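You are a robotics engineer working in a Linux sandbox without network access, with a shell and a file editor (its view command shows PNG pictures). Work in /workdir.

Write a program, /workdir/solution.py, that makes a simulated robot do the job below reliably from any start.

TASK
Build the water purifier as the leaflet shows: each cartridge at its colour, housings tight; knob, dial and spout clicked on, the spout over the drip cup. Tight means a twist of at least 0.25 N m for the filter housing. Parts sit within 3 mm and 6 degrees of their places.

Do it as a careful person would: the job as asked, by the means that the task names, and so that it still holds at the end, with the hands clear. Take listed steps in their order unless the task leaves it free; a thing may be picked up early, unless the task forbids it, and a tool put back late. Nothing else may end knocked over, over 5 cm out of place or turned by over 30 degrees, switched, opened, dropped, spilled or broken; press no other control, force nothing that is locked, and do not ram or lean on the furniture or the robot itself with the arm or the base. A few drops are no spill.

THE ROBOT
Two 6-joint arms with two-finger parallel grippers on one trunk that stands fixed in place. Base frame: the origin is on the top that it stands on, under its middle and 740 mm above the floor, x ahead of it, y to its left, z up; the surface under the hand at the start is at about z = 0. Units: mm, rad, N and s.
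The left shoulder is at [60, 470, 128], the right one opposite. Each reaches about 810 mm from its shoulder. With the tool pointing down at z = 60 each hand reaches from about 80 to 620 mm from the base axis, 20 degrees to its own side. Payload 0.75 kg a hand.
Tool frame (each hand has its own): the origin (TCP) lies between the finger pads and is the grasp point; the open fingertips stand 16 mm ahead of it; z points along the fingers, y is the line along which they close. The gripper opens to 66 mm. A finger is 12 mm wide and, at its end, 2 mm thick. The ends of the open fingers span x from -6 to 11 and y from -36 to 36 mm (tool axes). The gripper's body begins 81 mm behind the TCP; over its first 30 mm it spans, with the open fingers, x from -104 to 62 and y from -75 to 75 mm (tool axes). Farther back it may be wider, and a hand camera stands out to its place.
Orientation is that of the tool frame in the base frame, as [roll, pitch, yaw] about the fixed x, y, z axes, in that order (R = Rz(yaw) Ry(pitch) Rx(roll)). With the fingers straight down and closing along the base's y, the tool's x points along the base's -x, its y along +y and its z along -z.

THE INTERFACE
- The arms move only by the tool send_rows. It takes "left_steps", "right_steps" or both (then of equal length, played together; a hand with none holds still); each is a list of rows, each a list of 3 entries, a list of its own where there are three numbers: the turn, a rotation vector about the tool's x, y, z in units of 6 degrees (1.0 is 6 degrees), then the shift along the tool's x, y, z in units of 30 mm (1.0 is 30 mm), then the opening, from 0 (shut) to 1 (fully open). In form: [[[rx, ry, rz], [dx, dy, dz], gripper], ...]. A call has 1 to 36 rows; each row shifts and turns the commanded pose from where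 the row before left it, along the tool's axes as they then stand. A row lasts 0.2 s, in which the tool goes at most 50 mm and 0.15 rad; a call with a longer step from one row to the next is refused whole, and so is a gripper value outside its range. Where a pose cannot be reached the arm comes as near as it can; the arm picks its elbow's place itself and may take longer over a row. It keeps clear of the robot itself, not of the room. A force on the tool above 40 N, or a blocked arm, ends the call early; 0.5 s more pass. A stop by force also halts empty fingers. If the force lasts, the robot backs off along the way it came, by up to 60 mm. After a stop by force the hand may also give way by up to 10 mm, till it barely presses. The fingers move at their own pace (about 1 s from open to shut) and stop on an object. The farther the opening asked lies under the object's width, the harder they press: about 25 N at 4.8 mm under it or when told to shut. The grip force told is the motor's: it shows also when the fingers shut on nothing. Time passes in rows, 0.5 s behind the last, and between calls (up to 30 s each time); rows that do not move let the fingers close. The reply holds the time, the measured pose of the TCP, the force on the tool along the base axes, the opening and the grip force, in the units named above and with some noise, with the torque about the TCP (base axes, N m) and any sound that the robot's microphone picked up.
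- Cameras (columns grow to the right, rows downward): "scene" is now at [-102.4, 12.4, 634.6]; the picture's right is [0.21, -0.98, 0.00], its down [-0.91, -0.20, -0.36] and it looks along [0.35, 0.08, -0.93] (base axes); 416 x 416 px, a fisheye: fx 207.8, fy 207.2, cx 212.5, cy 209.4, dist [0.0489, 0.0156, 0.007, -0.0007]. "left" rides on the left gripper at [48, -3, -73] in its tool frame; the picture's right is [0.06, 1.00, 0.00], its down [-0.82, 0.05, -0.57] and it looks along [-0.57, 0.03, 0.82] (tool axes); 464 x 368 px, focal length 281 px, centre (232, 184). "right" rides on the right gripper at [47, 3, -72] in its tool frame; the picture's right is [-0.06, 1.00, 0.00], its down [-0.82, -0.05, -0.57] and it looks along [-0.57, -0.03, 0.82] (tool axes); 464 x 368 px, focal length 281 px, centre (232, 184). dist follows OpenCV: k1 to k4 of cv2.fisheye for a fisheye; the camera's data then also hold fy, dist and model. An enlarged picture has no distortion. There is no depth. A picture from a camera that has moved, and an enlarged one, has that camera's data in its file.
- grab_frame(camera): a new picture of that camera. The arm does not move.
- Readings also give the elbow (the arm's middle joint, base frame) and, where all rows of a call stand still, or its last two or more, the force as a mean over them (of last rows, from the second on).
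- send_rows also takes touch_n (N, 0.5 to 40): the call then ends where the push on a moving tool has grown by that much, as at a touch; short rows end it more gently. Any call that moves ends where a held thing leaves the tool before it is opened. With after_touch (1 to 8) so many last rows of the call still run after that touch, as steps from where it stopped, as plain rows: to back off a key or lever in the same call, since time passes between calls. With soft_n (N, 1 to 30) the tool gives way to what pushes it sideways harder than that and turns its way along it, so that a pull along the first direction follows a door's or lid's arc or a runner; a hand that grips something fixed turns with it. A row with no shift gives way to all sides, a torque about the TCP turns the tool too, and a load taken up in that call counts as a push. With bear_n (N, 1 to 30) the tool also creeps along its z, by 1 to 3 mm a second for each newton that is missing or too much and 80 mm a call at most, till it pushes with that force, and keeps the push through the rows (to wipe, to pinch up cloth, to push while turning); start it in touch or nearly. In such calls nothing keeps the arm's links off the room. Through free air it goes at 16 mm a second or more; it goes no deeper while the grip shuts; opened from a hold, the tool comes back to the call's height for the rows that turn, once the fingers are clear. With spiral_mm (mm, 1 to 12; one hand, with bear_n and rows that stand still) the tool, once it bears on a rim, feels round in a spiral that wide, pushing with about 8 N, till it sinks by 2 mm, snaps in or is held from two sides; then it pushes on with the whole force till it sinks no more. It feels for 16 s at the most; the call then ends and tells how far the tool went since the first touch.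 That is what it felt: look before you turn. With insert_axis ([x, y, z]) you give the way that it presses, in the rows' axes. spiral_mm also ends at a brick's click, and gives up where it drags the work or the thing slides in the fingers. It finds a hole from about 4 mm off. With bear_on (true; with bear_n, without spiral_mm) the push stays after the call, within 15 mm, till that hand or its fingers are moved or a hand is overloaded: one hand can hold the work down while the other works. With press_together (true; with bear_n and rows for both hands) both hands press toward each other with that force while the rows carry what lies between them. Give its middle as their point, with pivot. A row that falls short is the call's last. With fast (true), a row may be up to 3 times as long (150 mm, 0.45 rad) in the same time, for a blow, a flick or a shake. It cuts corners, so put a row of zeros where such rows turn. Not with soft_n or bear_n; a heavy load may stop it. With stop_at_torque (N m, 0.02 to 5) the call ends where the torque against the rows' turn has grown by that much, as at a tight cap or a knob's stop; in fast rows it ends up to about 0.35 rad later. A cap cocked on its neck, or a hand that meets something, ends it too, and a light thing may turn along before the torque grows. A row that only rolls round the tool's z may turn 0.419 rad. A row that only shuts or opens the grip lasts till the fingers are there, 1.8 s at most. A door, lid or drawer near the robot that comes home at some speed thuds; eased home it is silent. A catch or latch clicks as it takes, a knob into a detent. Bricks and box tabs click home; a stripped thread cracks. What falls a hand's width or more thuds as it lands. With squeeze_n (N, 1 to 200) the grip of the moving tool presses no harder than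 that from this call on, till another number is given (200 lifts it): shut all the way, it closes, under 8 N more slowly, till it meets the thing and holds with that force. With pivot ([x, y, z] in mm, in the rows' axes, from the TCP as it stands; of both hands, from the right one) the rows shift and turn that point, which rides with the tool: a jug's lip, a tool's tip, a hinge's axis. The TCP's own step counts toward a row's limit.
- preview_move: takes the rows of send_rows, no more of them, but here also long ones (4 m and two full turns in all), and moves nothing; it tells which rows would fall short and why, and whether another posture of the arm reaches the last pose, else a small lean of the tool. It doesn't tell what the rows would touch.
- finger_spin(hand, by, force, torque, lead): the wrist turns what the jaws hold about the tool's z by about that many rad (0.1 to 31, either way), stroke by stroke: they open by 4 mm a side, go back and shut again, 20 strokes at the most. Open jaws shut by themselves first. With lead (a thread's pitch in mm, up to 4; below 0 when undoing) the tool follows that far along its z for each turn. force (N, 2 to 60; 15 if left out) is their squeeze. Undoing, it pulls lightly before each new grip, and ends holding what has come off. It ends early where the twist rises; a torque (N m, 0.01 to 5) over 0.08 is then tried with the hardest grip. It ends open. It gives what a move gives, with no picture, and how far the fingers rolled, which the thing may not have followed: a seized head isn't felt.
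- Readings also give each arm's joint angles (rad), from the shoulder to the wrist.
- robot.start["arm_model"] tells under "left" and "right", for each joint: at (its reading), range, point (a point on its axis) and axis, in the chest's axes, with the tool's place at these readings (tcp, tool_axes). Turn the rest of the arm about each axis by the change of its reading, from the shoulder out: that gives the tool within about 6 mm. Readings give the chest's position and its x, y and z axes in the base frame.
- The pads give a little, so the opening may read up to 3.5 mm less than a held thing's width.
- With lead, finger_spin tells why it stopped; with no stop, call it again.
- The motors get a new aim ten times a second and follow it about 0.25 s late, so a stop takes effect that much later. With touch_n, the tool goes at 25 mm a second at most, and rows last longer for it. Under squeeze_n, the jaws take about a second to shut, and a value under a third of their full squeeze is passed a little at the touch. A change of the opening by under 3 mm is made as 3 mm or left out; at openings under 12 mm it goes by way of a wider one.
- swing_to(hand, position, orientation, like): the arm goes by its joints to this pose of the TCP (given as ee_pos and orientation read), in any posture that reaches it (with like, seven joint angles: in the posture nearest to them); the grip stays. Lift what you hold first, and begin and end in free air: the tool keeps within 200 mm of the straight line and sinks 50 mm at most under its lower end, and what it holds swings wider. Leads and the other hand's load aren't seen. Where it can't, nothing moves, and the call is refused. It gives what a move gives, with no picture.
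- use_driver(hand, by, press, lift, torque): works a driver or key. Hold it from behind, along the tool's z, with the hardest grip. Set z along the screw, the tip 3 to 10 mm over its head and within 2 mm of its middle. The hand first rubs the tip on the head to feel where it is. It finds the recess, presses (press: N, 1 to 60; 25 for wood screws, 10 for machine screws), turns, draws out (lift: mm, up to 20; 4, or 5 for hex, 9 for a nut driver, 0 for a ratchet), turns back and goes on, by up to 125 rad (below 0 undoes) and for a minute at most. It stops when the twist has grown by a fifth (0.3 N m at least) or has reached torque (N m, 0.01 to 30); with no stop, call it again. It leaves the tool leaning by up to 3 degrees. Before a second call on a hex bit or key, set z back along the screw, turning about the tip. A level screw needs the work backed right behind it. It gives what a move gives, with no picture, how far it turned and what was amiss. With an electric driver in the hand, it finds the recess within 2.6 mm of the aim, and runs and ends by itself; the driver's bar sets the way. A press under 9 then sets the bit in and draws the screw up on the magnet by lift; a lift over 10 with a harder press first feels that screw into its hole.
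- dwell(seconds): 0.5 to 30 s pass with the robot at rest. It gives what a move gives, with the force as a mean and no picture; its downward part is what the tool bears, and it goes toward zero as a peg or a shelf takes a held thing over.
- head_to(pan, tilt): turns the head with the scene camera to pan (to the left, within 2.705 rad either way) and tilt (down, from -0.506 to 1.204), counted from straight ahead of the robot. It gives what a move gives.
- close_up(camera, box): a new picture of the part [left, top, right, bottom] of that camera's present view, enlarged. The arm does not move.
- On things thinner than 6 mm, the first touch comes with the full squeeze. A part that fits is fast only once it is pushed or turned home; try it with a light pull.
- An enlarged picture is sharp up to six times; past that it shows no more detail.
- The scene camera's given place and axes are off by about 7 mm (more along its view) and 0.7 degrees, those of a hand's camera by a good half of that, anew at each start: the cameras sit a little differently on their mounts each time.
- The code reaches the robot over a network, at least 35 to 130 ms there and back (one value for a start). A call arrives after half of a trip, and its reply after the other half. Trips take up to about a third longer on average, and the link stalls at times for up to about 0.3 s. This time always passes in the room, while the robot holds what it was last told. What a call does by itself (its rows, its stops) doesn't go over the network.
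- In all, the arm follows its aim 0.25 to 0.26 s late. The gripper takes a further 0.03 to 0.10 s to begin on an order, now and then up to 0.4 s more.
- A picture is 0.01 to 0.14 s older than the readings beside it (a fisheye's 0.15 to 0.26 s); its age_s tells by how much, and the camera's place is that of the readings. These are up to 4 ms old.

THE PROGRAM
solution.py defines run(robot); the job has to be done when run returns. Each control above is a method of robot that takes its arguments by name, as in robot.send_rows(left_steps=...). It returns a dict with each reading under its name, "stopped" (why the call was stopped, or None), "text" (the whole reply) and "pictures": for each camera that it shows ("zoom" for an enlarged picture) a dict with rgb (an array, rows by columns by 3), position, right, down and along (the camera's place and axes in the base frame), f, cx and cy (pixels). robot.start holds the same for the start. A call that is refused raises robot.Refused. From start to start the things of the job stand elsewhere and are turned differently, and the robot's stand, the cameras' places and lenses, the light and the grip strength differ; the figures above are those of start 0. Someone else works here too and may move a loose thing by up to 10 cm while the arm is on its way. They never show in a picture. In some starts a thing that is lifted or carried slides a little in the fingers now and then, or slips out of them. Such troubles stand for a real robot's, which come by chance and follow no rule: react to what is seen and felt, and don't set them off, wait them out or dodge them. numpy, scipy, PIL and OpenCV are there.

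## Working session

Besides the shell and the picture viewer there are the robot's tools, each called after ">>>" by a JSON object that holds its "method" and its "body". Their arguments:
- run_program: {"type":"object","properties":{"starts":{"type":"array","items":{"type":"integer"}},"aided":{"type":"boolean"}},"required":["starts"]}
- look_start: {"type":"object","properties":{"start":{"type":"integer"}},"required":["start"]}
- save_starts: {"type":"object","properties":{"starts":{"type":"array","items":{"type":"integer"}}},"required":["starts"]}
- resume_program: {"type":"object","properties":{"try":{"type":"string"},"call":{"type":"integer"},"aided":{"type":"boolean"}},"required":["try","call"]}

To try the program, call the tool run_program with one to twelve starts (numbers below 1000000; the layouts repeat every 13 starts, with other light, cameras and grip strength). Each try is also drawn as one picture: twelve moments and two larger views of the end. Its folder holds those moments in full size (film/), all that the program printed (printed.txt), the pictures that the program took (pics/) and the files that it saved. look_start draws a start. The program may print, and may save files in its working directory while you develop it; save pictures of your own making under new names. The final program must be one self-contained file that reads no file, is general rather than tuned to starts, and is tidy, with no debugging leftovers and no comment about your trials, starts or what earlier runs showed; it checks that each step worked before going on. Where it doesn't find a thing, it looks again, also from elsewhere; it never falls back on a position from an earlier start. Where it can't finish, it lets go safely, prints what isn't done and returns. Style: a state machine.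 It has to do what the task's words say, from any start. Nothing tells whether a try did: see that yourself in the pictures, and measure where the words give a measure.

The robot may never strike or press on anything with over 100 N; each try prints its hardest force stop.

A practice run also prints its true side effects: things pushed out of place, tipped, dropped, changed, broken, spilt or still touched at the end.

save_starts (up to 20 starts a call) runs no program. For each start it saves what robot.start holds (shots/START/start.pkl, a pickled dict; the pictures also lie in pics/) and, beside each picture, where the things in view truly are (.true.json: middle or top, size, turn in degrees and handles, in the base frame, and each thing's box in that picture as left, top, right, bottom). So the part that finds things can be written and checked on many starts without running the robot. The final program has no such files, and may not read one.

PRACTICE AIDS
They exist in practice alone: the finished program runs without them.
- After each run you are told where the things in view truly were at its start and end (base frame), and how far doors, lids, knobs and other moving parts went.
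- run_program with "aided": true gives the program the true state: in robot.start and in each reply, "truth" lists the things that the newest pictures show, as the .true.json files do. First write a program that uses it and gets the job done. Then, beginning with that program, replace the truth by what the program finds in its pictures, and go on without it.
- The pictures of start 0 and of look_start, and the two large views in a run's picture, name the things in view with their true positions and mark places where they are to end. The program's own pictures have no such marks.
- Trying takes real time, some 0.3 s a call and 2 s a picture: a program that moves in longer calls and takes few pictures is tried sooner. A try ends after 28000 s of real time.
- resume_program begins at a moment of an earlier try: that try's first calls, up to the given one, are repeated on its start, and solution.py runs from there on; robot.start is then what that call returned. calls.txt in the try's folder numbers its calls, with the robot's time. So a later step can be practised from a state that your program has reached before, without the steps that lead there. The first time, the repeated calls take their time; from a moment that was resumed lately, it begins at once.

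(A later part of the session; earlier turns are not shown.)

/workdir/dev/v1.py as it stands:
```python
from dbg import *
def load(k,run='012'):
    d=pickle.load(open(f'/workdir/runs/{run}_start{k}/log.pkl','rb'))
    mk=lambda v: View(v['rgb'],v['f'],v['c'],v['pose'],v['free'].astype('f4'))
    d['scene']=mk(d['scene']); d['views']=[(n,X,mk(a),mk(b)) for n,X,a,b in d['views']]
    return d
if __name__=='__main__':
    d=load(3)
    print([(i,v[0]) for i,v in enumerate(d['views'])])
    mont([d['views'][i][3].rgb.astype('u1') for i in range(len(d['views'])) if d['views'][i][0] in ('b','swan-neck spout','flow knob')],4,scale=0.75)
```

```bash
cd /workdir; cat dev/lg.sh; cat dev/build.py; cat dev/t_spy.py; cat dev/RESUME | head -5; ls runs | tail -45
```

```text
#!/bin/bash
# lg.sh RUN START FROMPATTERN [N]
grep -v '   search\|^left\|^right\|^head\|seek\|^screw\|^twist\|bearing\|^sight\|^face\|^TRUTH\|^centred\|^base found' /workdir/runs/$1_start$2/log.txt | sed -n "/$3/,\$p" | sed 's/np.float64//; s/array//; s/  */ /g; s/ real [0-9]*//' | awk '/^--/{printf "%s ", $2":"$3; next}{print}' | cut -c1-${W:-210} | head -${4:-60}
import glob,sys,re
src=''.join(open(f).read() for f in sorted(glob.glob('/workdir/dev/src/*.py')))
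open('/workdir/dev/lib.py','w').write(src+'\ndef say(*a): print(*a)\ndef show(*a): pass\ndef note(*a): pass\ndef versus(*a): pass\ndef show_bench(*a): pass\n')
if sys.argv[1:]==['final']:
    src=''.join(l for l in src.splitlines(True) if not l.rstrip().endswith('#dev'))
    open('/workdir/solution.py','w').write(src.rstrip()+'\n')
elif len(sys.argv)>1:
    open('/workdir/solution.py','w').write(src.rstrip()+'\n'+''.join('\n\n'+open(f).read() for f in sys.argv[1:]))
import pickle, time, sys, os, io, traceback
LOG=open('log.txt','w',buffering=1)
TXT=open('texts.txt','w',buffering=1)
SAGF=open('sag.txt','w',buffering=1)
np.set_printoptions(precision=2,suppress=True,linewidth=220)
def say(*a):
    print(*a,file=LOG); print('#',*a,file=TXT)
def note(arm,last,way):
    print(arm.side,arm.jaw,*np.round(np.r_[arm.aim,arm.read_joints,last,way,arm.drift,arm.friction,arm.reads('contact_force')],5),file=SAGF)
class Spy:
    def __init__(s,robot,n=0): s.r=robot; s.n=n; s.start=robot.start; s.Refused=robot.Refused; s.truth=robot.start.get('truth'); s.known={}
    def __getattr__(s,name):
        fn=getattr(s.r,name)
        def call(**kw):
            try: r=fn(**kw)
            except s.Refused as e:
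                say('REFUSED',name,e); raise
            s.n+=1
            if r.get('truth'):
                s.truth=r['truth']
                for t in s.truth:
                    if 'base' in t['name']: s.known['base']=t
            short={k:(len(v) if k.endswith('steps') else np.round(v,2).tolist() if isinstance(v,(list,float)) else v) for k,v in kw.items()}
            text=r['text'] if name not in('grab_frame','close_up') else ''
            keep=[l for l in text.split('\n') if not l.startswith(('left_','right_','chest','head pan','t:'))]
            print(s.n,name,short,r.get('t'),'|'.join(keep),file=TXT)
            if r.get('stopped') or 'heard:' in text or 'out of reach' in text: print('   !',s.n,r.get('stopped'),[l[:150] for l in keep if 'heard' in l or 'out of reach' in l],file=LOG)
            return r
        return call
SPY=[None]
def show(tag,view,items,scale=1.25):
    im=cv2.resize((255*(np.clip(view.rgb,0,255)/255)**.8).astype('u1'),None,fx=scale,fy=scale,interpolation=cv2.INTER_CUBIC)
    for shape,pose in items:
        e=shape.edges(carry(inverse(pose),view.eye)); P=carry(pose,e[:,:3]); u=view.project(P)[0]
        for a,w,ok in zip(u,e[:,9],view.shows(P)):
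            if ok: cv2.circle(im,tuple(((a*scale-.5)*8).astype(int).tolist()),5,(255,0,0) if w>.9 else (0,255,0),-1,cv2.LINE_AA,3)
    cv2.imwrite('v%04d_%s.jpg'%(SPY[0].n,tag),im[...,::-1])
    with open('w%04d_%s.pkl'%(SPY[0].n,tag),'wb') as f: pickle.dump((cv2.imencode('.png',view.rgb.clip(0,255).astype('u1'))[1],view.f,view.centre,view.pose,np.packbits(view.free>.5),SPY[0].truth),f)
def show_bench(scan):
    b=scan.bench
    show('bench',scan.view,[(BASE,b.base)]+list(b.stands.items())+[(p.kind.shape,p.pose) for p in b.parts if p.pose is not None and not p.home],1.0)
    bad=[(p.name,None if p.pose is None else versus(None,p.pose,p,b)) for p in b.parts if not p.home and (p.pose is None or SPY[0].truth and np.linalg.norm(versus(None,p.pose,p,b)[:3])>10)]
    if bad: say('BENCH off',bad)
def _shared():
    d={k:v for k,v in globals().items() if isinstance(v,(Kind,Lathe,SwanNeck,Slab,PurifierBase))}
    d.update({k:globals()[k] for k in 'WHITE PALE GREY BLACK BLUE CLEAR ORANGE WOOD CHROME'.split()}); return d
class _P(pickle.Pickler):
    def persistent_id(s,o):
        if isinstance(o,Spy): return 'robot'
        if isinstance(o,View): return 'view'
        if isinstance(o,(Kind,Lathe,SwanNeck,Slab,PurifierBase,tuple)):
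            for k,v in s.shared.items():
                if v is o: return k
        if isinstance(o,type) and globals().get(o.__name__) is o and o.__module__==Job.__module__: return o.__name__
class _U(pickle.Unpickler):
    def persistent_load(s,k): return SPY[0] if k=='robot' else None if k=='view' else globals()[k]
def save_state(job,state):
    r=job.rig.reading; job.rig.reading={k:v for k,v in r.items() if k not in('pictures','truth')}
    with open('s%04d_%s.pkl'%(SPY[0].n,state),'wb') as f: p=_P(f); p.shared=_shared(); p.dump((job,state,SPY[0].n))
    job.rig.reading=r
def upgrade(job):
    if not hasattr(job,'last_survey'): job.last_survey=None
    for a in job.rig.arms:
        if not hasattr(a,'drift'): a.drift,a.friction=np.zeros(6),FRICTION
def load_state(robot,path):
    SPY[0]=Spy(robot); job,state,n=_U(open(path,'rb')).load(); SPY[0].n=n; job.rig.take(robot.start); upgrade(job); return job,state
def true_pose(t):
    c=np.array(t['centre'],float); yaw=t['yaw']*DEG
    if 'swan' in t['name']:
        R=turn(2,yaw-np.pi/2)@turn(1,t['tilt']*DEG); return pose_of(R,c-R@[31,0,62.5])
    if t['tilt']>45:
        R=turn(2,yaw)@turn(1,t['tilt']*DEG); return pose_of(R,c-R[:,2]*t['size'][2]/2)
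    return pose_of(turn(2,yaw),[*c[:2],t['foot_top_z'][0]])
def true_name(part): return {'spout':'swan-neck spout'}.get(part.name,part.name.rstrip(' 123'))
def versus(job,pose,part=None,bench=None):
    """own estimate of the middle minus the true one (in the calibrated frame), own tilt, true tilt"""
    part=part or job.part; bench=bench or job.bench
    T=[t for t in SPY[0].truth or [] if t['name']==true_name(part)]
    if not T or 'base' not in SPY[0].known: return np.full(5,np.nan)
    fix=bench.base@inverse(true_pose(SPY[0].known['base']))
    mine=carry(pose,[31,0,62.5] if part.kind is SWAN_NECK else part.kind.shape.centre)
    t=min(T,key=lambda t:np.linalg.norm(carry(fix,t['centre'])-mine))
    return np.r_[mine-carry(fix,t['centre']),angle_between(pose[:3,2],UP)/DEG,t['tilt']].round(1)
def truth_of(name):
    T=SPY[0].truth or []; b=SPY[0].known.get('base')
    if not b: return ''
    B=inverse(true_pose(b))
    return ' ; '.join('%s z%s tilt %s yaw %d'%(carry(B,t['centre'])[:2].round(),t['foot_top_z'],t['tilt'],t['yaw']-b['yaw']) for t in T if name==t['name'] and np.all(np.abs(carry(B,t['centre'])[:2])<(170,80)))+' base %s %s'%(b['centre'],b['yaw'])
def drive(job,state,until=None):
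    state=getattr(job,state); t0=time.time()
    while state:
        name=state.__name__
        if name not in('choose','screw','release'): save_state(job,name)
        if until and until(job,name): return
        if os.path.exists('/workdir/dev/STOP'): return
        say('--',SPY[0].n,name,round(job.rig.reading['t']),'real',round(time.time()-t0))
        part=job.part
        try: state=state()
        except (Trouble,SPY[0].Refused) as e:
            say('TROUBLE',name,e); state=job.recover(e)
        except Exception:
            say('CRASH',traceback.format_exc()); raise
        if name in('inspect','leave_housing'): say('TRUTH',part.name,truth_of(true_name(part)))
def run(robot):
    SPY[0]=Spy(robot); job=Job(SPY[0]); k=int(os.getcwd().split('start')[-1])
    if k>=1000: globals()["MOST_TRIES"]=14 if k>=4000 else 7
    if 3000<=k<4000:
        plain=Job.measure_goal
        def off(self):
            plain(self)
            if self.kind is DRIP_GRILLE and self.part.tries<=1: self.bias=shifted(self.bias,2.8*turn(2,k*2.4)[:,0]); say('FORCED',2.8*turn(2,k*2.4)[:,0])
        Job.measure_goal=off
        plain_release=Job.release
        def release(self):
            if self.kind is DRIP_GRILLE and self.part.tries<=1 and self.entry: self.bias=shifted(self.bias,-2.8*turn(2,k*2.4)[:,0])
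            return plain_release(self)
        Job.release=release
    if 4000<=k<6000:
        rnd=np.random.default_rng(k); plain_bring=Job.bring; plain_send=Arm.send; dropped=set(); armed=[False]
        def bring(self):
            armed[0]=self.part.name not in dropped and (k<5000 or rnd.random()<.4); dropped.add(self.part.name)
            try: return plain_bring(self)
            finally: armed[0]=False
        def send(self,rows,**kw):
            if not armed[0] or len(rows)<8: return plain_send(self,rows,**kw)
            armed[0]=False; n=rnd.integers(1,len(rows)-5); jaw=min((self.opening+5)/66,1)
            plain_send(self,rows[:n]+[[a,b,jaw] for a,b,_ in rows[n:n+3]]); plain_send(self,[[[0,0,0],[0,0,0],0.]]); say('FORCED DROP at',self.pose[:3,3]); self.rest()
            return 'the held thing left the tool'
        Job.bring,Arm.send=bring,send
    if 6000<=k<7000:
        plain_bring=Job.bring; plain_plan=Job.plan; stage={}
        def plan(self):
            n=self.part.name
            if self.kind.shape.round and stage.get(n,0) in(0,2):
                if stage.get(n,0)==2:
                    for lean,roll,d in((0,0,150),(.6,1,200),(.5,-2,170)):
                        if self.aim_camera(self.arm,self.part.pose[:3,3],lean,roll,d): self.sight(self.part.pose,8,[0],.02)
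                if stage.get(n,0)==0 or k<6500: self.part.pose=self.part.pose@flipped(self.kind.shape)
                else: self.part.fallen=True
                stage[n]=stage.get(n,0)+1; say('PRETEND',n,stage[n])
            return plain_plan(self)
        def bring(self):
            if stage.get(self.part.name)==1 and self.move.goal[2,2]>.9:
                stage[self.part.name]=2; self.move=self.bench.plan_rest(self.part,self.arm,self.grip)
            return plain_bring(self)
        Job.plan,Job.bring=plan,bring
    if 1000<=k<5000 or 6000<=k<7000:
        drive(job,'orient',lambda job,name:name=='choose')
        for p in job.bench.parts[:13 if k<2000 else 11 if k>=6500 else 9]:
            p.done=True
            if p.kind in(BOWL,DRIP_CUP): job.bench.fixtures.insert(0,cylinder(27,0,144 if p.kind is BOWL else 51,(job.bench.base@p.seat)[:2,3]))
        return drive(job,'choose')
    drive(job,'orient')
/workdir/runs/047_start3001/s0232_inspect.pkl 13
/workdir/runs/047_start3004/s0273_inspect.pkl 13
/workdir/runs/047_start3006/s0290_inspect.pkl 13
/workdir/runs/047_start3010/s0328_inspect.pkl 13
/workdir/runs/047_start3000/s0129_inspect.pkl 11
054_start1019
055_start1014
055_start1016
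055_start1023
055_start1027
055_start1028
055_start1031
056_start1035
056_start1037
056_start1039
056_start1040
056_start1041
056_start1043
056_start1049
056_start1054
057_start83
057_start84
057_start85
057_start86
057_start87
057_start88
057_start90
057_start91
057_start92
058_start83
059_start86
060_start100
060_start89
060_start93
060_start94
060_start95
060_start96
060_start97
060_start98
060_start99
061_start101
061_start102
061_start103
061_start104
061_start105
061_start106
061_start107
061_start108
061_start109
061_start110
```

```bash
cd /workdir; for s in 89 93 94 95; do echo "=== $s"; tail -14 runs/060_start$s/printed.txt | cut -c1-220; done; sed -n 2398,2565p solution.py
```

```text
=== 89
setback: the sealing ring 3 has not caught on its head
setback: the right arm was stopped: stopped in row 7 (right hand): the held thing left the tool; the commanded pose is now the measured one
the purifier is built
=== 93
setback: the filter housing 2 is not where it was
the purifier is built
=== 94
setback: the right arm was stopped: stopped in row 8 (right hand): the held thing left the tool; the commanded pose is now the measured one
the purifier is built
=== 95
the purifier is built
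        return np.linalg.norm(step * (60, 60, 0, 1, 1, 0.3))

    def measure_goal(self):
        """Finds the base by the hand that holds the part over it, or else checks it by the head."""
        base = self.bench.base
        seen = self.fit_base(self.arm.look(), base, [0.003, 0.003, 0.005, 1.2, 1.2, 0.7])
        if seen is not None:
            self.bias = seen @ inverse(base)
            return
        Scan(self.head.look(), self.bench).find_base()
        if self.bench.base is not base:
            self.move.goal = self.bench.base @ inverse(base) @ self.move.goal
            raise Trouble("the base has been shifted")

    # states: getting ready

    def orient(self):
        """Finds the base and what stands around it."""
        self.park()
        self.head.turn_to(*HEAD_POSES[self.false_starts % len(HEAD_POSES)])
        view = self.head.look()
        fit = find_base(view)
        if fit.found < 0.5:
            raise Trouble("the base is not to be seen")
        self.calibration = Calibration(self.rig.arms, self.head, view, fit)
        self.lay_out(view)
        return self.calibrate

    def calibrate(self):
        """Lets each hand look at its fingers, and at the base from several sides."""
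        calibration = self.calibration
        for arm in self.rig.arms:
            fingers_seen, seen = calibration.see_fingers(arm), 0
            calibration.solve()
            for lean, roll, distance, along in CALIBRATION_VIEWS:
                if self.aim_camera(arm, carry(calibration.base, (along, 0, DECK)), lean, roll, distance):
                    fingers_seen = fingers_seen or calibration.see_fingers(arm)
                    seen += calibration.see_base(arm, (0.16, 0.08, 0.05)[min(seen, 2)])
            self.park()
            if seen < 4 - bool(self.false_starts) or not fingers_seen:
                raise Trouble(f"the {arm.side} hand has not seen enough to be calibrated")
        self.lay_out(self.head.look())
        if self.bench.base is not calibration.base:
            raise Trouble("the base has been shifted during the calibration")
        return self.choose

    # states: fetching a part

    def choose(self):
        """Goes on to the leaflet's next step."""
        self.part = next((part for part in self.bench.parts if not part.done), None)
        if self.part is None:
            return self.finish
        return self.seize if self.part.home else self.survey

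    def survey(self):
        """Looks over the table, where things may have been moved."""
        self.park()
        view = self.head.look()
        scan = Scan(view, self.bench, self.last_survey if self.part.losses and self.part.tries % 5 else None)
        scan.find_base()
        for part in self.bench.parts:
            if part.done and part.kind in (FILTER, DRIP_CUP) and scan.has_left(part):
                part.lose(part.pose)
                raise Trouble(f"the {part.name} has come off its seat")
        scan.find_loose_things()
        if self.part.losses:
            return self.search if self.part.pose is None else self.visit
        self.last_survey = view
        return self.plan if self.bench.supply(self.part) else self.search

    def search(self):
        """Looks for a missing part with the hands' cameras, first where it was lost."""
        part, arms = self.part, self.rig.arms
        looks = [(arm, pose[:2, 3], roll, 240) for pose in part.losses[-1:] for arm in arms for roll in (1, -1)]
        looks += [(arm, (x, y * arm.sign), 0, 340) for arm in arms for x, y in SEARCH_SPOTS]
        for arm, spot, roll, distance in looks:
            self.park(but=arm)
            if self.aim_camera(arm, np.r_[spot, 0], -0.35, roll, distance):
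                Scan(arm.look(), self.bench).find_part(part)
                if part.pose is not None:
                    return self.visit
        if not self.bench.supply(part):
            raise Trouble(f"the {part.name} is not to be seen")
        return self.plan

    def visit(self):
        """Brings a hand's camera to a part that has fallen."""
        middle = carry(self.part.pose, self.kind.shape.centre)
        arms = sorted(self.rig.arms, key=lambda arm: np.linalg.norm(arm.shoulder - middle))
        for arm in arms[::-1] if len(self.part.losses) % 4 == 3 else arms:
            self.park(but=arm)
            if self.aim_camera(arm, middle, 0.0, 0.0, 130 + self.kind.shape.size):
                self.move = Move(arm, arm.pose, arm.pose, 0.0)
                return self.review
        return self.plan

    def review(self):
        """Looks how a part lies after a fall or a failed grasp; on a seat it may be where it belongs."""
        self.find_close_by()
        part = self.part
        for twin in self.bench.twins(part) * (not self.kind.clicks):
            seat = self.bench.base @ twin.seat
            if part.pose[2, 2] > 0.95 and np.linalg.norm((part.pose - seat)[:3, 3] * (1, 1, 0.4)) < 7:
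                twin.swap(part)
                self.part, self.bias, twin.losses = twin, np.eye(4), ()
                self.move = Move(self.arm, self.arm.pose, self.arm.pose, 0.0, seat, True)
                return self.inspect
        return self.plan

    def plan(self):
        self.part.tries += 1
        if self.part.tries > MOST_TRIES:
            return self.give_up
        self.move = self.bench.plan(self.part)
        if self.move is None:
            if self.part.pose is not None:  # it may have been mistaken
                self.part.lose(self.part.pose)
            raise Trouble(f"no hand can bring the {self.part.name} to its place")
        if self.last_survey:
            self.last_survey.cover(carry(self.part.pose, surface_points(self.kind.shape)), 4)
        return self.approach

    def approach(self):
        self.park(but=self.arm)
        self.arm.set_jaw(spread_for(self.kind))
        try:
            self.go(self.arm, backed(self.move.take))
        except Trouble:
            self.part.tried += (self.move.take,)
            raise
        return self.locate

    def locate(self):
        """Looks at the part from close by."""
        part, move = self.part, self.move
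        grasp = inverse(part.pose) @ move.take
        step = self.find_close_by()
        move.take = part.pose @ grasp
        quality = self.bench.quality(self.arm, part, part.pose, move.take[None])[0]
        if np.linalg.norm(step[3:]) > 14 or np.linalg.norm(step[:3]) > 0.12 or quality < min(move.merit, 0) - 1:
            return self.plan
        return self.grasp

    def grasp(self):
        """Takes the part; a ring that has slipped before is taken deeper."""
        arm = self.arm
        take = backed(self.move.take, -0.8 * min(len(self.part.tried), 2) * (self.kind is SEAL))
        self.part.tried += (take,)
        arm.glide(backed(take, 38))
        arm.settle(backed(take, 38), 2.5)
        arm.glide(take, 25, touch_n=25)
        error = arm.settle(take, 1.0)
        miss = step_between(np.eye(4), inverse(arm.pose) @ take) * (0, 1, 0, 1, 0, 1)
        self.grip = nudged(np.eye(4), miss) @ inverse(take) @ self.part.pose
        arm.set_jaw(0)
        self.check_hold()
        return self.retreat if self.holds_by_edges() else self.lift

    def lift(self):
        entry, held = self.bench.entry(self.part, self.part.pose), self.arm.pose @ self.grip
        if entry and self.kind is SWAN_NECK:
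            held = straightened(held)
            self.arm.glide(held @ inverse(self.grip), 15)
            if self.is_on_stub(held) and self.is_on_stub(self.move.goal) and self.swivel_path() is not None:
                return self.swivel
        self.arm.glide(shifted(held @ inverse(self.grip), UP * max(entry + HOVER, LIFT)), 40)
        self.check_hold()
```

```bash
cd /workdir; for d in runs/05[2-7]_start* runs/060_start*; do [ -f $d/log.txt ] && { l=$(grep '^TRUTH spout ' $d/log.txt | grep -v collar | tail -1 | cut -c1-90); [ -n "$l" ] && echo "$d $l $(ls $d/s*_inspect.pkl 2>/dev/null| tail -1 | xargs basename) $(ls $d/w*.pkl | tail -1 | xargs basename)"; }; done; grep -n "#dev" dev/src/80_job.py | cut -c1-200; cat dev/play.py | head -40; cat dev/ld.py
```

```text
runs/052_start4011 TRUTH spout  base [266.0, 8.0, 28.0] -170.0 s0769_inspect.pkl w0785_sight.pkl
runs/052_start5003 TRUTH spout [127.   3.] z[36.0, 161.0] tilt 0 yaw 0 base [356.0, -3.0, 28.0] -100.0 s1005_inspect.pkl w1058_sight.pkl
runs/052_start6504 TRUTH spout [126.   4.] z[36.0, 161.0] tilt 0 yaw -1 base [368.0, -38.0, 28.0] -89.0 s0475_inspect.pkl w0476_sight.pkl
runs/052_start6509 TRUTH spout [123.   4.] z[36.0, 161.0] tilt 0 yaw -7 base [327.0, -36.0, 28.0] 3.0 s0664_inspect.pkl w0665_sight.pkl
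runs/053_start74 TRUTH spout [125.   4.] z[36.0, 161.0] tilt 0 yaw -2 base [328.0, -38.0, 28.0] 2.0 s0916_inspect.pkl w0917_sight.pkl
runs/053_start75 TRUTH spout [126.   3.] z[36.0, 161.0] tilt 0 yaw -1 base [305.0, 68.0, 28.0] -3.0 s0926_inspect.pkl w0927_sight.pkl
runs/053_start76 TRUTH spout [127.   3.] z[36.0, 161.0] tilt 0 yaw 0 base [356.0, -3.0, 28.0] -100.0 s0968_inspect.pkl w0969_sight.pkl
runs/053_start77 TRUTH spout [128.   4.] z[36.0, 161.0] tilt 0 yaw 1 base [424.0, -44.0, 28.0] 98.0 s0885_inspect.pkl w0886_sight.pkl
runs/053_start78 TRUTH spout [126.   4.] z[36.0, 161.0] tilt 0 yaw -2 base [273.0, 32.0, 28.0] 156.0 s0922_inspect.pkl w0923_sight.pkl
runs/053_start79 TRUTH spout [155.  12.] z[-8.0, 52.0] tilt 91 yaw 55 base [243.0, -8.0, 28.0] 87.0 s1088_inspect.pkl w1347_bench.pkl
runs/053_start80 TRUTH spout [124.   3.] z[36.0, 161.0] tilt 0 yaw -5 base [301.0, -6.0, 28.0] -94.0 s0907_inspect.pkl w0908_sight.pkl
runs/053_start81 TRUTH spout [126.   3.] z[36.0, 161.0] tilt 0 yaw -1 base [274.0, 54.0, 28.0] 13.0 s0835_inspect.pkl w0836_sight.pkl
runs/053_start82 TRUTH spout [92.  3.] z[18.0, 74.0] tilt 78 yaw -36 base [367.0, -39.0, 28.0] -89.0 s1391_inspect.pkl w1970_bench.pkl
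runs/054_start1010 TRUTH spout [126.   3.] z[36.0, 161.0] tilt 0 yaw -2 base [327.0, -36.0, 28.0] 3.0 s0170_inspect.pkl w0171_sight.pkl
runs/054_start1012 TRUTH spout [126.   3.] z[36.0, 161.0] tilt 0 yaw -2 base [357.0, -3.0, 28.0] -100.0 s0142_inspect.pkl w0143_sight.pkl
runs/054_start1014 TRUTH spout [165.  47.] z[-12.0, 52.0] tilt 95 yaw -145 base [273.0, 33.0, 28.0] 156.0 s0255_inspect.pkl w0397_bench.pkl
runs/054_start1015 TRUTH spout [127.   4.] z[36.0, 161.0] tilt 0 yaw -1 base [243.0, -9.0, 28.0] 87.0 s0174_inspect.pkl w0175_sight.pkl
runs/054_start1018 TRUTH spout [126.   4.] z[36.0, 161.0] tilt 0 yaw -1 base [368.0, -38.0, 28.0] -89.0 s0137_inspect.pkl w0138_sight.pkl
runs/054_start1019 TRUTH spout [124.   3.] z[36.0, 161.0] tilt 0 yaw -4 base [401.0, -55.0, 28.0] -103.0 s0155_inspect.pkl w0156_sight.pkl
runs/055_start1014 TRUTH spout [127.   3.] z[36.0, 161.0] tilt 0 yaw 0 base [273.0, 33.0, 28.0] 156.0 s0183_inspect.pkl w0184_sight.pkl
runs/055_start1016 TRUTH spout [126.   2.] z[36.0, 161.0] tilt 0 yaw -1 base [301.0, -6.0, 28.0] -94.0 s0164_inspect.pkl w0165_sight.pkl
runs/055_start1023 TRUTH spout [129.   3.] z[36.0, 161.0] tilt 0 yaw 4 base [327.0, -36.0, 28.0] 3.0 s0235_inspect.pkl w0236_sight.pkl
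runs/055_start1027 TRUTH spout [127.   4.] z[36.0, 161.0] tilt 0 yaw 0 base [273.0, 33.0, 28.0] 156.0 s0166_inspect.pkl w0167_sight.pkl
runs/055_start1031 TRUTH spout [126.   4.] z[36.0, 161.0] tilt 0 yaw -1 base [368.0, -38.0, 28.0] -89.0 s0188_inspect.pkl w0189_sight.pkl
runs/056_start1040 TRUTH spout [128.   0.] z[32.0, 164.0] tilt 4 yaw 0 base [273.0, 33.0, 28.0] 156.0 s0177_inspect.pkl w0202_side.pkl
runs/056_start1041 TRUTH spout [163.  33.] z[32.0, 164.0] tilt 4 yaw 88 base [243.0, -9.0, 28.0] 87.0 s0148_inspect.pkl w0193_sight.pkl
runs/056_start1054 TRUTH spout [162.  35.] z[32.0, 164.0] tilt 5 yaw 90 base [243.0, -9.0, 28.0] 87.0 s0131_inspect.pkl w0191_sight.pkl
runs/057_start84 TRUTH spout [127.   4.] z[36.0, 161.0] tilt 0 yaw 0 base [386.0, -43.0, 28.0] -82.0 s0971_inspect.pkl w0974_sight.pkl
runs/057_start85 TRUTH spout [128.   4.] z[36.0, 161.0] tilt 0 yaw 1 base [266.0, 8.0, 28.0] -170.0 s1011_inspect.pkl w1012_sight.pkl
runs/057_start87 TRUTH spout [125.   3.] z[36.0, 161.0] tilt 0 yaw -4 base [327.0, -36.0, 28.0] 3.0 s0874_inspect.pkl w0877_sight.pkl
runs/057_start88 TRUTH spout [126.   3.] z[36.0, 161.0] tilt 0 yaw -1 base [305.0, 69.0, 28.0] -4.0 s1186_inspect.pkl w1189_sight.pkl
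runs/057_start90 TRUTH spout [129.   3.] z[36.0, 161.0] tilt 0 yaw 3 base [422.0, -41.0, 28.0] 98.0 s0933_inspect.pkl w0936_sight.pkl
runs/057_start91 TRUTH spout [125.   3.] z[36.0, 161.0] tilt 0 yaw -4 base [272.0, 32.0, 28.0] 156.0 s1061_inspect.pkl w1062_sight.pkl
runs/057_start92 TRUTH spout [126.   4.] z[36.0, 161.0] tilt 0 yaw -1 base [244.0, -8.0, 28.0] 87.0 s1053_inspect.pkl w1056_sight.pkl
runs/060_start100 TRUTH spout [125.   3.] z[36.0, 161.0] tilt 0 yaw -3 base [327.0, -39.0, 28.0] 2.0 s0885_inspect.pkl w0888_sight.pkl
runs/060_start89 TRUTH spout [125.   2.] z[36.0, 161.0] tilt 0 yaw -3 base [355.0, -3.0, 28.0] -99.0 s0877_inspect.pkl w0880_sight.pkl
runs/060_start93 TRUTH spout [126.   4.] z[36.0, 161.0] tilt 0 yaw -2 base [301.0, -6.0, 28.0] -95.0 s0840_inspect.pkl w0843_sight.pkl
runs/060_start94 TRUTH spout [124.   3.] z[36.0, 161.0] tilt 0 yaw -5 base [274.0, 54.0, 28.0] 13.0 s0859_inspect.pkl w0862_sight.pkl
runs/060_start95 TRUTH spout [127.   2.] z[36.0, 161.0] tilt 0 yaw -1 base [368.0, -37.0, 28.0] -88.0 s0831_inspect.pkl w0834_sight.pkl
runs/060_start96 TRUTH spout [126.   5.] z[36.0, 161.0] tilt 0 yaw -2 base [399.0, -54.0, 28.0] -103.0 s0911_inspect.pkl w0914_sight.pkl
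runs/060_start97 TRUTH spout [128.   3.] z[36.0, 161.0] tilt 0 yaw 1 base [386.0, -44.0, 28.0] -82.0 s0960_inspect.pkl w0963_sight.pkl
runs/060_start98 TRUTH spout [127.   4.] z[36.0, 161.0] tilt 0 yaw -1 base [266.0, 8.0, 28.0] -170.0 s1067_inspect.pkl w1068_sight.pkl
runs/060_start99 TRUTH spout [127.   3.] z[36.0, 161.0] tilt 0 yaw 1 base [265.0, 43.0, 28.0] -179.0 s0808_inspect.pkl w0809_sight.pkl
118:        say('centred %.1f' % error, self.held_miss())  #dev
125:            say('down to %.0f' % height, self.held_miss(), self.arm.reads('contact_force'))  #dev
157:        say('swivel', round(start / DEG), round(end / DEG), 'room %.2f gap %.1f step %.2f' % (room.min(), gap.min(), np.abs(np.diff(path, axis=0)).max()))  #dev
254:        say('pair', shown[list(pair)], ways[list(pair)].round().tolist(), apart[pair])  #dev
262:        say('base found %.2f vis %.2f' % (fit.found, fit.visible), step_between(base @ seat, fit.pose) / [DEG, DEG, DEG, 1, 1, 1], 'sd', np.sqrt(np.diag(np.linalg.inv(fit.information + np.diag([1e
278:        say('sight', self.part.name, 'found %.2f/%.2f w%.2f vis %.2f' % (fit.found, fit.outline, fit.worst, fit.visible), step_between(pose, fit.pose) / [DEG, DEG, DEG, 1, 1, 1], 'truth', versus(s
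292:        say('support', on_stub, '%.2f %.2f' % (fit.found, fit.visible), step_between(support, fit.pose)[3:])  #dev
320:        say('fallen: level %.2f leaning %.2f' % (merit(level), merit(leaning)), versus(self, level.pose), versus(self, leaning.pose))  #dev
351:        say('grip %.2f/%.2f vis %.2f' % (fit.found, fit.outline, fit.visible), slide / [DEG, DEG, DEG, 1, 1, 1], 'opening', self.arm.opening, 'truth', versus(self, fit.pose @ inverse(pinch)), 'bef
369:            show('wide', views[0], [(SPIGOT, stub), (SPOUT, held)]); show('stub', views[-1], [(SPIGOT, stub), (SPOUT, held)]); before = step_between(stub, seat.pose)[3:] @ axes; pickle.dump((held,
375:            say('socket', 'stub %.2f/%.2f vis %.2f' % (seat.found, seat.outline, seat.visible), before, step_between(seat.pose, spigot.pose)[3:] @ axes, 'spout %.2f/%.2f vis %.2f' % (fit.found, fi
380:        say('line-up', step / [DEG, DEG, DEG, 1, 1, 1], 'miss', self.held_miss())  #dev
404:        say('base', fit.pose[:3, 3], heading(fit.pose) / DEG, fit.found, fit.visible)  #dev
421:                    say(arm.side, fingers_seen, seen, arm.offsets * 100, step_between(arm.told_mount, arm.mount) * [100, 100, 100, 1, 1, 1], calibration.base[:2, 3], heading(calibration.base) / DE
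425:        say('misses', np.linalg.norm(calibration.misses(calibration.state)[39:].reshape(-1, 6), axis=1))  #dev
451:        show_bench(scan)  #dev
507:        say('PLAN', self.part.name, self.arm.side, 'merit %.2f' % self.move.merit, 'seat' if self.move.final else (self.move.goal[:2, 3], heading(self.move.goal) / DEG), 'leans %.0f %.0f' % (angle
543:        say('grasp err %.1f' % error, 'opening', arm.opening, 'force', arm.reads('finger_force'), 'shift', step_between(self.part.pose, arm.pose @ self.grip)[3:])  #dev
628:        say('hook', overshoot, self.held_miss(), arm.reads('contact_force'), 'side', side)  #dev
722:        say('tamp', arm.pose[:3, 3] - down[:3, 3], arm.opening)  #dev
739:        say('stroke', arm.side, len(stroke.tools), stroke.tools[0, :3, 3], angle_between(stroke.tools[0, :3, 2], -UP) / DEG, 'door', stroke.door, angle_between(stroke.outside[:3, 2], -UP) / DEG, a
785:        say('screw', stopped, 'turned %.2f' % part.turned, arm.reads('moment'), arm.opening)  #dev
803:        say('rethread up', arm.pose[:3, 3] - down[:3, 3], arm.reads('contact_force'))  #dev
805:        say('rethread down', arm.pose[:3, 3] - down[:3, 3], arm.reads('contact_force'))  #dev
818:            say('twist', self.arm.reads('moment'), self.arm.joints[5])  #dev
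import pickle,sys,numpy as np,cv2,glob
sys.path.insert(0,'/workdir/dev')
from x_base import *
np.set_printoptions(precision=1,suppress=True,linewidth=250)
L=[pickle.load(open(f,'rb'))[0] for f in sorted(glob.glob('runs/008*/log.pkl'))]
for i in range(29):
    row=[]
    for log,k in ((L[0],0),(L[0],29),(L[0],58),(L[1],29)):
        h,q,r=log[i+k]; qr=ik(h,r[h+'_ee_pos'],Rm(r[h+'_orientation']))
        row.append(' '.join(f'{x:4.0f}' for x in (q-qr)*1000))
    print(f"{(L[0][i][1][0]-L[0][0][1][0])*1000:3.0f}",' | '.join(row))
from p1 import *
import lib
SPY=[None]
class _U(pickle.Unpickler):
    def persistent_load(s,k): return None if k in('robot','view') else getattr(lib,k)
def ld(p): return _U(open(p,'rb')).load()[0]
```

```bash
cd /workdir; tail -22 runs/060_start93/log.txt | cut -c1-230; grep -n "def close_look" -A22 solution.py; grep -n "def aim_camera" -A18 solution.py; grep -n "def viewpoints" -A16 solution.py;  grep -n "def fit_shape" -A48 solution.py
```

```text
   seek 0.54 0.31 0.53 0.38 0.53 0.27 0.35 0.25 0.14 0.12 0.53 0.33
   seek 0.65 0.65 0.48 0.64 0.50 0.48 0.56 0.64 0.42 0.52 0.51 0.51
socket stub 0.56/0.54 vis 0.50 [ 0.1   2.43 -0.02] [-0.35 -0.    0.  ] spout 0.58/0.65 vis 0.25 [ 0.28  0.36 -0.4 ] [-0.78  0.13 -0.08]
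   seek 0.58 0.58 0.58 0.58 0.58 0.48 0.36 0.58 0.49 0.58 0.25 0.25
   seek 0.54 0.51 0.55 0.54 0.55 0.44 0.35 0.55 0.55 0.39 0.51 0.53
socket stub 0.59/0.58 vis 0.92 [-0.91  0.31  0.34] [-0.15 -0.   -0.  ] spout 0.52/0.54 vis 0.61 [ 0.24 -1.01 -1.41] [-1.14 -0.79  0.65]
line-up [-1.18  1.44 -0.31 -1.25 -0.24 -0.08] miss [ 1.19  0.8  24.71]
-- 825 insert 1346 real 1256
centred 0.4 [ 0.32  0.16 18.73]
down to 8 [-0.67  0.56  7.27] [1.3, 2.4, -1.5]
down to 4 [-0.07  0.4   5.06] [-0.3, -0.7, -1.6]
-- 835 click 1357 real 1264
   bearing [ 0.  0. -8.] [-0.3, 0.3, 8.2] [ 328.52 -133.01  127.77] []
   ! 837 None ['heard: snap']
   bearing [  0.   0. -16.] [0.4, 1.9, 16.1] [ 328.84 -132.91  126.87] ['snap']
-- 838 release 1361 real 1271
-- 840 inspect 1365 real 1274
   seek 0.76 0.65 0.76 0.76 0.65 0.75 0.74 0.46 0.74 0.76 0.64 0.77
sight spout found 0.72/0.76 w0.70 vis 0.36 [ 0.2   0.57  1.66  0.78  0.52 -0.21] truth [ 1.4 -0.4 -0.1  0.6  0. ]
TRUTH spout [126.   4.] z[36.0, 161.0] tilt 0 yaw -2 base [301.0, -6.0, 28.0] -95.0
-- 843 choose 1368 real 1277
-- 843 finish 1368 real 1277
1116:    def close_look(self, middle, size):
1117-        """A wide picture, and an enlarged one of a thing unless it fills the wide one."""
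1118-        zoom = min(0.95 * np.linalg.norm(middle - carry(self.pose, self.mount[:3, 3])) / size, 4)
1119-        return [self.look()] + ([self.look(middle, zoom)] if zoom > 1.3 else [])
1120-
1121-
1122-def camera_pose(picture):
1123-    axes = np.stack([picture["right"], picture["down"], picture["along"]], 1)
1124-    return pose_of(Rotation.from_matrix(axes).as_matrix(), picture["position"])
1125-
1126-
1127-class Rig:
1128-    """The robot and its newest readings."""
1129-
1130-    def __init__(self, robot):
1131-        self.robot = robot
1132-        self.reading = dict(robot.start)
1133-        self.sounds = []
1134-        self.arms = [Arm(self, side) for side in ("left", "right")]
1135-
1136-    def take(self, reply):
1137-        self.reading.update(reply)
1138-        for line in reply.get("text", "").splitlines():
--
2230:    def close_look(self, pose):
2231-        return self.arm.close_look(carry(pose, self.kind.shape.centre), self.kind.shape.size)
2232-
2233-    def outlooks(self, target, marks, weights=None):
2234-        """The free hand's poses for looking at a target, where they look from, and how much they see of the marks."""
2235-        arm = self.other(self.arm)
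2236-        bearings, leans, distances = grid(np.arange(0, 360, 12) * DEG, (0.2, 0.45, 0.7, 0.95), (240, 310, 400, 520)).T
2237-        poses = self.viewpoints(arm, target, tool_axes(bearings, leans), distances)
2238-        eyes = (poses @ arm.mount)[:, :3, 3]
2239-        blockers = self.bench.solids(self.part) + self.arm.solids()
2240-        hidden = [np.average(np.any([solid.hides(marks, eye, 2.0) for solid in blockers], 0), weights=weights)
2241-                  for eye in eyes]
2242-        return poses, eyes - target, 1 - np.array(hidden)
2243-
2244-    def look_from(self, pose, target, size):
2245-        """The free hand's pictures of a target that the working hand is at."""
2246-        arm = self.other(self.arm)
2247-        self.go(arm, pose)
2248-        views = arm.close_look(target, size)
2249-        for view, points in product(views, self.arm.outline()):
2250-            view.cover(points, view.f / 70)
2251-        return views
2252-
2110:    def aim_camera(self, arm, target, lean, roll, distance):
2111-        """Points a hand's camera at a target, about as asked. Returns whether the arm can do that."""
2112-        bearing = np.arctan2(*(target - arm.shoulder)[1::-1])
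2113-        rolled, farther, pitch = grid((1, 0.8), (0, 50, -30), 0.15 * np.arange(5)).T
2114-        axes = turn(2, bearing) @ turn(1, -pitch) @ tool_axes(roll * rolled, lean)
2115-        poses = self.viewpoints(arm, target, axes, distance + farther)
2116-        if len(poses):
2117-            self.go(arm, poses[0])
2118-        return len(poses) > 0
2119-
2120-    def tool_for(self, goal):
2121-        """The tool's pose that has the held part at a goal."""
2122-        if not self.kind.shape.round:
2123-            return goal @ inverse(self.grip)
2124-        axes = self.move.put[:3, :3]
2125-        axes = swing(axes @ self.grip[:3, 2], goal[:3, 2]) @ axes
2126-        return pose_of(axes, goal[:3, 3] - axes @ self.grip[:3, 3])
2127-
2128-    def over_goal(self, height):
2103:    def viewpoints(self, arm, target, axes, distances):
2104-        """Of the tool poses that point the camera at a target, those that the arm can take with room to spare."""
2105-        ahead = carry(arm.mount, unit(np.array([0, -0.2, 1])) * distances[:, None])
2106-        poses = pose_of(axes, target - (axes @ ahead[..., None])[..., 0])
2107-        poses = poses[arm.solve(poses)[1] > 0.05]
2108-        return poses[arm_clearance(arm, arm.solve(poses)[0], hand_points(FULL_OPENING), self.obstacles(arm), 60) > 55]
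2109-
2110-    def aim_camera(self, arm, target, lean, roll, distance):
2111-        """Points a hand's camera at a target, about as asked. Returns whether the arm can do that."""
2112-        bearing = np.arctan2(*(target - arm.shoulder)[1::-1])
2113-        rolled, farther, pitch = grid((1, 0.8), (0, 50, -30), 0.15 * np.arange(5)).T
2114-        axes = turn(2, bearing) @ turn(1, -pitch) @ tool_axes(roll * rolled, lean)
2115-        poses = self.viewpoints(arm, target, axes, distance + farther)
2116-        if len(poses):
2117-            self.go(arm, poses[0])
2118-        return len(poses) > 0
2119-
719:def fit_shape(views, shape, pose, spread, reach, blockers=(), expected=None, axes=np.eye(3)):
720-    """Moves a shape till its edges lie on those of the pictures.
721-
722-    spread: how far it may turn (three angles) and shift (three lengths) from the expected pose,
723-    about and along the given axes. reach: how far off its edges may be at first, in mm."""
724-    expected = pose if expected is None else expected
725-    both = np.kron(np.eye(2), axes)
726-    prior = both @ np.diag(1 / np.square(spread)) @ both.T
727-    result = Fit(pose)
728-    for reach in [reach * 0.55 ** i for i in range(int(np.log(max(reach, 0.6) / 0.6) / 0.6) + 1)] + [0.0]:
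729-        measured, total = [], 0.0
730-        for view in views:
731-            edges = shape.edges(carry(inverse(pose), view.eye))
732-            total += edges[:, 9].sum()
733-            edges = edges[view.shows(carry(pose, edges[:, :3]))]
734-            for solid in blockers:
735-                edges = edges[~solid.hides(carry(pose, edges[:, :3]), view.eye, 1.5)]
736-            if len(edges) < 6:
737-                continue
738-            pixels, depth, normal = in_picture(view, pose, edges)
739-            scale = view.f / np.median(depth)
740-            width = np.clip(reach * scale / 2, max(0.8, 0.15 * scale), 25)
741-            places, strength = edge_candidates(view, edges, pixels, normal, 2.5 * width)
742-            measured.append((view, edges, pixels, normal, places, strength, width, np.hypot(1.0, 0.2 * scale)))
743-        if not measured:
744-            return Fit(pose)
745-        for _ in range(4):
746-            information, pull, found, visible = np.zeros((6, 6)), np.zeros(6), np.zeros(8), np.full(8, 1e-9)
747-            for view, edges, pixels, normal, places, strength, width, noise in measured:
748-                points = carry(pose, edges[:, :3])
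749-                now, depth = view.project(points)
750-                misses = places - ((now - pixels) * normal).sum(1, keepdims=True)
751-                belief = strength * np.exp(-0.5 * (misses / width) ** 2)
752-                sure = belief.sum(1) / (belief.sum(1) + 0.15)
753-                miss = (belief * misses).sum(1) / (belief.sum(1) + 1e-9)
754-                lean = -((now - view.centre) * normal).sum(1, keepdims=True)
755-                slope = np.hstack([normal * view.f, lean]) / depth[:, None] @ view.pose[:3, :3].T
756-                jacobian = np.hstack([np.cross(points - pose[:3, 3], slope), slope])
757-                weighted = jacobian.T * (edges[:, 9] * sure / max(noise, width / 2) ** 2)
758-                information += weighted @ jacobian
759-                pull += weighted @ miss
760-                sectors = (normal @ turn(2, np.arange(6) * 30 * DEG)[:, :2, 0].T).T ** 4
761-                weights = np.vstack([edges[:, 9], edges[:, 9] == 1, edges[:, 9] * sectors])
762-                found += weights @ np.minimum(belief.max(1) / 0.5, 1)
763-                visible += weights.sum(1)
764-            pose = nudged(pose, np.linalg.solve(information + prior, pull + prior @ step_between(pose, expected)))
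765-        shares = found / visible
766-        result = Fit(pose, *shares[:2], shares[2:].min(), visible[0] / total, information)
767-    return result
```

```bash
cd /workdir; sed -n 1078,1120p solution.py; sed -n 556,610p solution.py; grep -n "^def seek_shape" -A32 solution.py; grep -n "^class About" -A14 solution.py; cat dev/p1.py | head -40; ls runs/060_start93/pics | tail -5; cat runs/060_start93/pics/842_*.json
```

```text
        dense = np.concatenate([np.linspace(a, b, 25, endpoint=False) for a, b in zip(corners, corners[1:])]
                               + [corners[-1:]])
        poses = self.forward(dense)
        shift = np.linalg.norm(np.diff(poses[:, :3, 3], axis=0), axis=1) / 42
        spin = Rotation.from_matrix(np.swapaxes(poses[:-1, :3, :3], 1, 2) @ poses[1:, :3, :3]).magnitude() / 0.13
        clock = np.r_[0, np.cumsum(np.max([shift, spin, np.abs(np.diff(dense, axis=0)).max(1) / 0.17], 0))]
        pace = np.ones(int(clock[-1]) + 3)
        pace[[0, -1]], pace[[1, -2]] = 0.3, np.minimum(pace[[1, -2]], 0.7)
        ticks = np.cumsum(pace) / pace.sum() * clock[-1]
        stopped = self.follow(np.stack([np.interp(ticks, clock, joint) for joint in dense.T], 1))
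        if stopped:
            raise Trouble(f"the {self.side} arm was stopped: {stopped}")

    def set_jaw(self, opening, squeeze=200):
        self.jaw = float(np.clip(opening / FULL_OPENING, 0, 1))
        self.send([[[0, 0, 0], [0, 0, 0], self.jaw]], squeeze_n=squeeze)

    # pictures

    def look(self, around=None, zoom=1.0):
        """A picture of the hand camera with the fingers masked; enlarged around a point if asked."""
        if around is None or zoom <= 1:
            picture = self.rig.robot.grab_frame(camera=self.side)["pictures"][self.side]
        else:
            c = carry(inverse(self.pose @ self.mount), around)
            half = self.size / 2 / zoom
            middle = np.clip(self.size / 2 + self.focal * c[:2] / max(c[2], 1), half, self.size - half)
            window = np.round(np.r_[middle - half, middle + half]).astype(int).tolist()
            picture = self.rig.robot.close_up(camera=self.side, box=window)["pictures"]["zoom"]
        read = camera_pose(picture) @ inverse(self.told_mount)
        self.rig.take({f"{self.side}_ee_pos": read[:3, 3],
                       f"{self.side}_orientation": Rotation.from_matrix(read[:3, :3]).as_euler("xyz")})
        pose = self.pose
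        view = View(picture["rgb"], picture["f"], (picture["cx"], picture["cy"]), pose @ self.mount)
        for hull in Fingers(self.opening).hulls():
            view.cover(carry(pose, hull), 3 + view.f / 140)
        return view

    def close_look(self, middle, size):
        """A wide picture, and an enlarged one of a thing unless it fills the wide one."""
        zoom = min(0.95 * np.linalg.norm(middle - carry(self.pose, self.mount[:3, 3])) / size, 4)
        return [self.look()] + ([self.look(middle, zoom)] if zoom > 1.3 else [])

    def __init__(self, rgb, f, centre, pose, free=None):
        self.rgb = np.asarray(rgb, np.float32)
        self.f, self.centre, self.pose = f, np.array(centre, float), pose
        self.free = np.ones(self.rgb.shape[:2], np.float32) if free is None else free
        self.free[:3], self.free[-3:], self.free[:, :3], self.free[:, -3:] = 0, 0, 0, 0
        self.cache = {}

    @property
    def eye(self):
        return self.pose[:3, 3]

    def project(self, points):
        c = (points - self.eye) @ self.pose[:3, :3]
        depth = np.maximum(c[..., 2], 1.0)
        return self.centre + self.f * c[..., :2] / depth[..., None], depth

    def rays(self, pixels):
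        flat = (pixels - self.centre) / self.f
        return np.concatenate([flat, np.ones_like(flat[..., :1])], -1) @ self.pose[:3, :3].T

    def shows(self, points):
        return look_up(self.free, self.project(points)[0]) > 0.99

    def cover(self, points, margin):
        """Masks the outline of the points out."""
        pixels = np.clip(self.project(points)[0], -2e4, 2e4)
        hull = cv2.convexHull(pixels.astype(np.int32))
        cv2.fillConvexPoly(self.free, hull, 0)
        cv2.polylines(self.free, [hull], True, 0, 2 * int(margin) + 1)
        self.cache = {}

    def slopes(self, sigma):
        """Per pixel: the colour gradient's energy, its doubled direction (two values),
        the brightness gradient (two values), the brightness, and the energy of mere grain."""
        soft = blurred(self.rgb, sigma)
        gx, gy = (cv2.Sobel(soft, -1, 1 - i, i, scale=1 / 8) for i in (0, 1))
        xx, yy, xy = (gx * gx).mean(2), (gy * gy).mean(2), (gx * gy).mean(2)
        grain = 5 * np.percentile((xx + yy)[self.free > 0][::7], 35) + (0.35 / sigma) ** 2
        return (np.dstack([xx + yy, xx - yy, 2 * xy]) * self.free[..., None],
                np.dstack([gx.mean(2), gy.mean(2), soft.mean(2)]), grain)

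    def fine_slopes(self):
        if "fine" not in self.cache:
            self.cache["fine"] = self.slopes(1.0)
        return self.cache["fine"]

    def directions(self, sigma):
        """Per pixel, whatever the contrast: the edge's doubled and its signed direction."""
        if sigma not in self.cache:
            energy, bright, grain = self.slopes(sigma)
            scale = energy[..., :1] + np.float32(grain)
            self.cache[sigma] = np.dstack([energy[..., 1:] / scale,
                                           bright[..., :2] / np.sqrt(scale) * self.free[..., None]])
        return self.cache[sigma]

784:def seek_shape(views, shape, poses, spread, blockers=(), axes=np.eye(3), likely=(), toll=0.0):
785-    """The fit of a shape near one of many poses; near a likely one unless it fits clearly better elsewhere.
786-    toll: what a fit loses for each mm and degree that it strays from the likely pose."""
787-
788-    def merit(fit, bonus):
789-        strays = [np.linalg.norm(step_between(pose, fit.pose).reshape(2, 3), axis=1) / (DEG, 1) for pose in likely]
790-        return 0.8 * fit.outline + 0.2 * fit.found + bonus - toll * np.maximum(np.subtract(strays, 3), 0).sum()
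791-
792-    starts = [(pose, reach, 0.1) for pose in likely for reach in (2.5, 0.8)]
793-    starts += [(pose, 2.5, 0.0) for pose in best_poses(views[0], shape, poses, 1.0, 10, 2.5)]
794-    fits = [(fit_shape(views, shape, pose, spread, reach, blockers, axes=axes), bonus) for pose, reach, bonus in starts]
795-    return max(fits, key=lambda pair: merit(*pair))[0]
796-
797-
798-# -------------------------------------------------------------------- arms
799-
800-UPPER_ARM, ELBOW_BEND = np.hypot(300, 59.55), np.arctan2(59.55, 300)
801-FOREARM, HAND = 300.0, 199.7
802-FULL_OPENING = 66.0
803-WAIST_LIMIT = 1.37  # about here the shoulder meets the trunk
804-TOOL_IN_LINK = np.array([[0.0, 0, 1], [0, 1, 0], [-1, 0, 0]])
805-POINTING_DOWN = np.diag([-1.0, 1, -1])
806-PINCH = np.array([3.0, 0.0, 16.0])  # the middle between the fingertips, in the tool's frame
807-TIP_POINTS, FINGER_POINTS = 24, 84  # so many of the hand's points lie on the fingertips and on the fingers
808-# By how much (rad) each joint stays behind its aim.
809-SAG, SAG_PER_MM = np.array([0, 4, -10, 0, 0, 0]) / 1000, np.array([0, -5e-5, 0, 0, 0, 0])
810-FRICTION = np.array([4.6, 10, 7, 3, 3, 4]) / 1000
811-STIFFNESS = np.array([43, 265, 227, 78, 37, 10.4]) * 1000  # of the joints, in N mm / rad
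812-
813-
814-class Trouble(Exception):
815-    """A step did not work; the state machine decides what to try next."""
816-
365:class About:
366-    """A shape whose frame is shifted to another of its points."""
367-    round = False
368-
369-    def __init__(self, shape, point):
370-        self.shape, self.point = shape, point
371-
372-    def edges(self, eye):
373-        rows = self.shape.edges(eye + self.point)
374-        rows[:, :3] -= self.point
375-        return rows
376-
377-
378-class Fingers:
379-    """Both fingers at an opening, in the tool's frame."""
from v1 import *
st=pickle.load(open('/workdir/shots/0/start.pkl','rb'))
def layout(k): return load(k) if k in (0,3,8) else load(k+13,'013')
def truth(k): return layout(k)['truth']
class FakeRig:
    def __init__(s,start): s.reading=start; s.arms=[Arm(s,'left'),Arm(s,'right')]
def true_pose(t):
    c=np.array(t['centre'],float); yaw=t['yaw']*DEG
    if 'spout' in t['name'] and 'swan' in t['name']:
        R=turn(2,yaw-np.pi/2)@turn(1,t['tilt']*DEG); return pose_of(R,c-R@[31,0,62.5])
    if t['tilt']>45:
        R=turn(2,yaw)@turn(1,t['tilt']*DEG); return pose_of(R,c-R[:,2]*t['size'][2]/2)
    return pose_of(turn(2,yaw),[*c[:2],t['foot_top_z'][0]])
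def true_parts(T):
    parts=leaflet_steps(); T=list(T)
    for p in parts:
        n={'spout':'swan-neck spout'}.get(p.name,p.name.rstrip(' 123')); t=[t for t in T if t['name']==n][0]; T.remove(t); p.pose=true_pose(t)
    b=[t for t in T if 'base' in t['name']][0]
    return parts,true_pose(b)
if __name__=='__main__':
  rig=FakeRig(st)
  for k in map(int,sys.argv[1:]):
    parts,B=true_parts(truth(k)); out=[]; t0=time.time()
    for p in parts:
        solids=[s.placed(B) for s in BASE.solids]+[s for o in parts if o is not p for s in o.solids]
        G,lean=grasps_of(p.kind); best=(-9,); info=''
        for a in rig.arms:
            A=stances(a,p.kind,p.pose,G,45 if p.kind is SWAN_NECK else 25,solids)[1]; C=stances(a,p.kind,B@p.seat,G,p.kind.entry+10,solids)[1]
            q=np.minimum(A,C)+.2*np.maximum(A,C)-.6*lean; i=q.argmax(); info+=a.side[0]+'%d/%d'%((A>-9).sum(),(C>-9).sum())
            if q[i]>best[0]: best=(q[i],a.side[0],lean[i]/DEG,min(A[i],C[i]))
        out.append(p.name.split()[-1 if p.name[-1] not in '123e' or 'grille' in p.name else 0][:2]+':'+('%s%d(%.1f)'%best[1:] if best[0]>-9 else '['+info+']')); p.pose=B@p.seat
    print(k,' '.join(out),round(time.time()-t0),flush=True)
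882_zoom.png
901_right.json
901_right.png
902_zoom.json
902_zoom.png
{"position": [-85.9, -0.0, 647.9], "right": [0.0002, -1.0, 0.0], "down": [-0.8415, -0.0002, -0.5403], "along": [0.5403, 0.0001, -0.8415], "f": 583.1, "cx": 358.1, "cy": 43.7, "age_s": 0.21}
```

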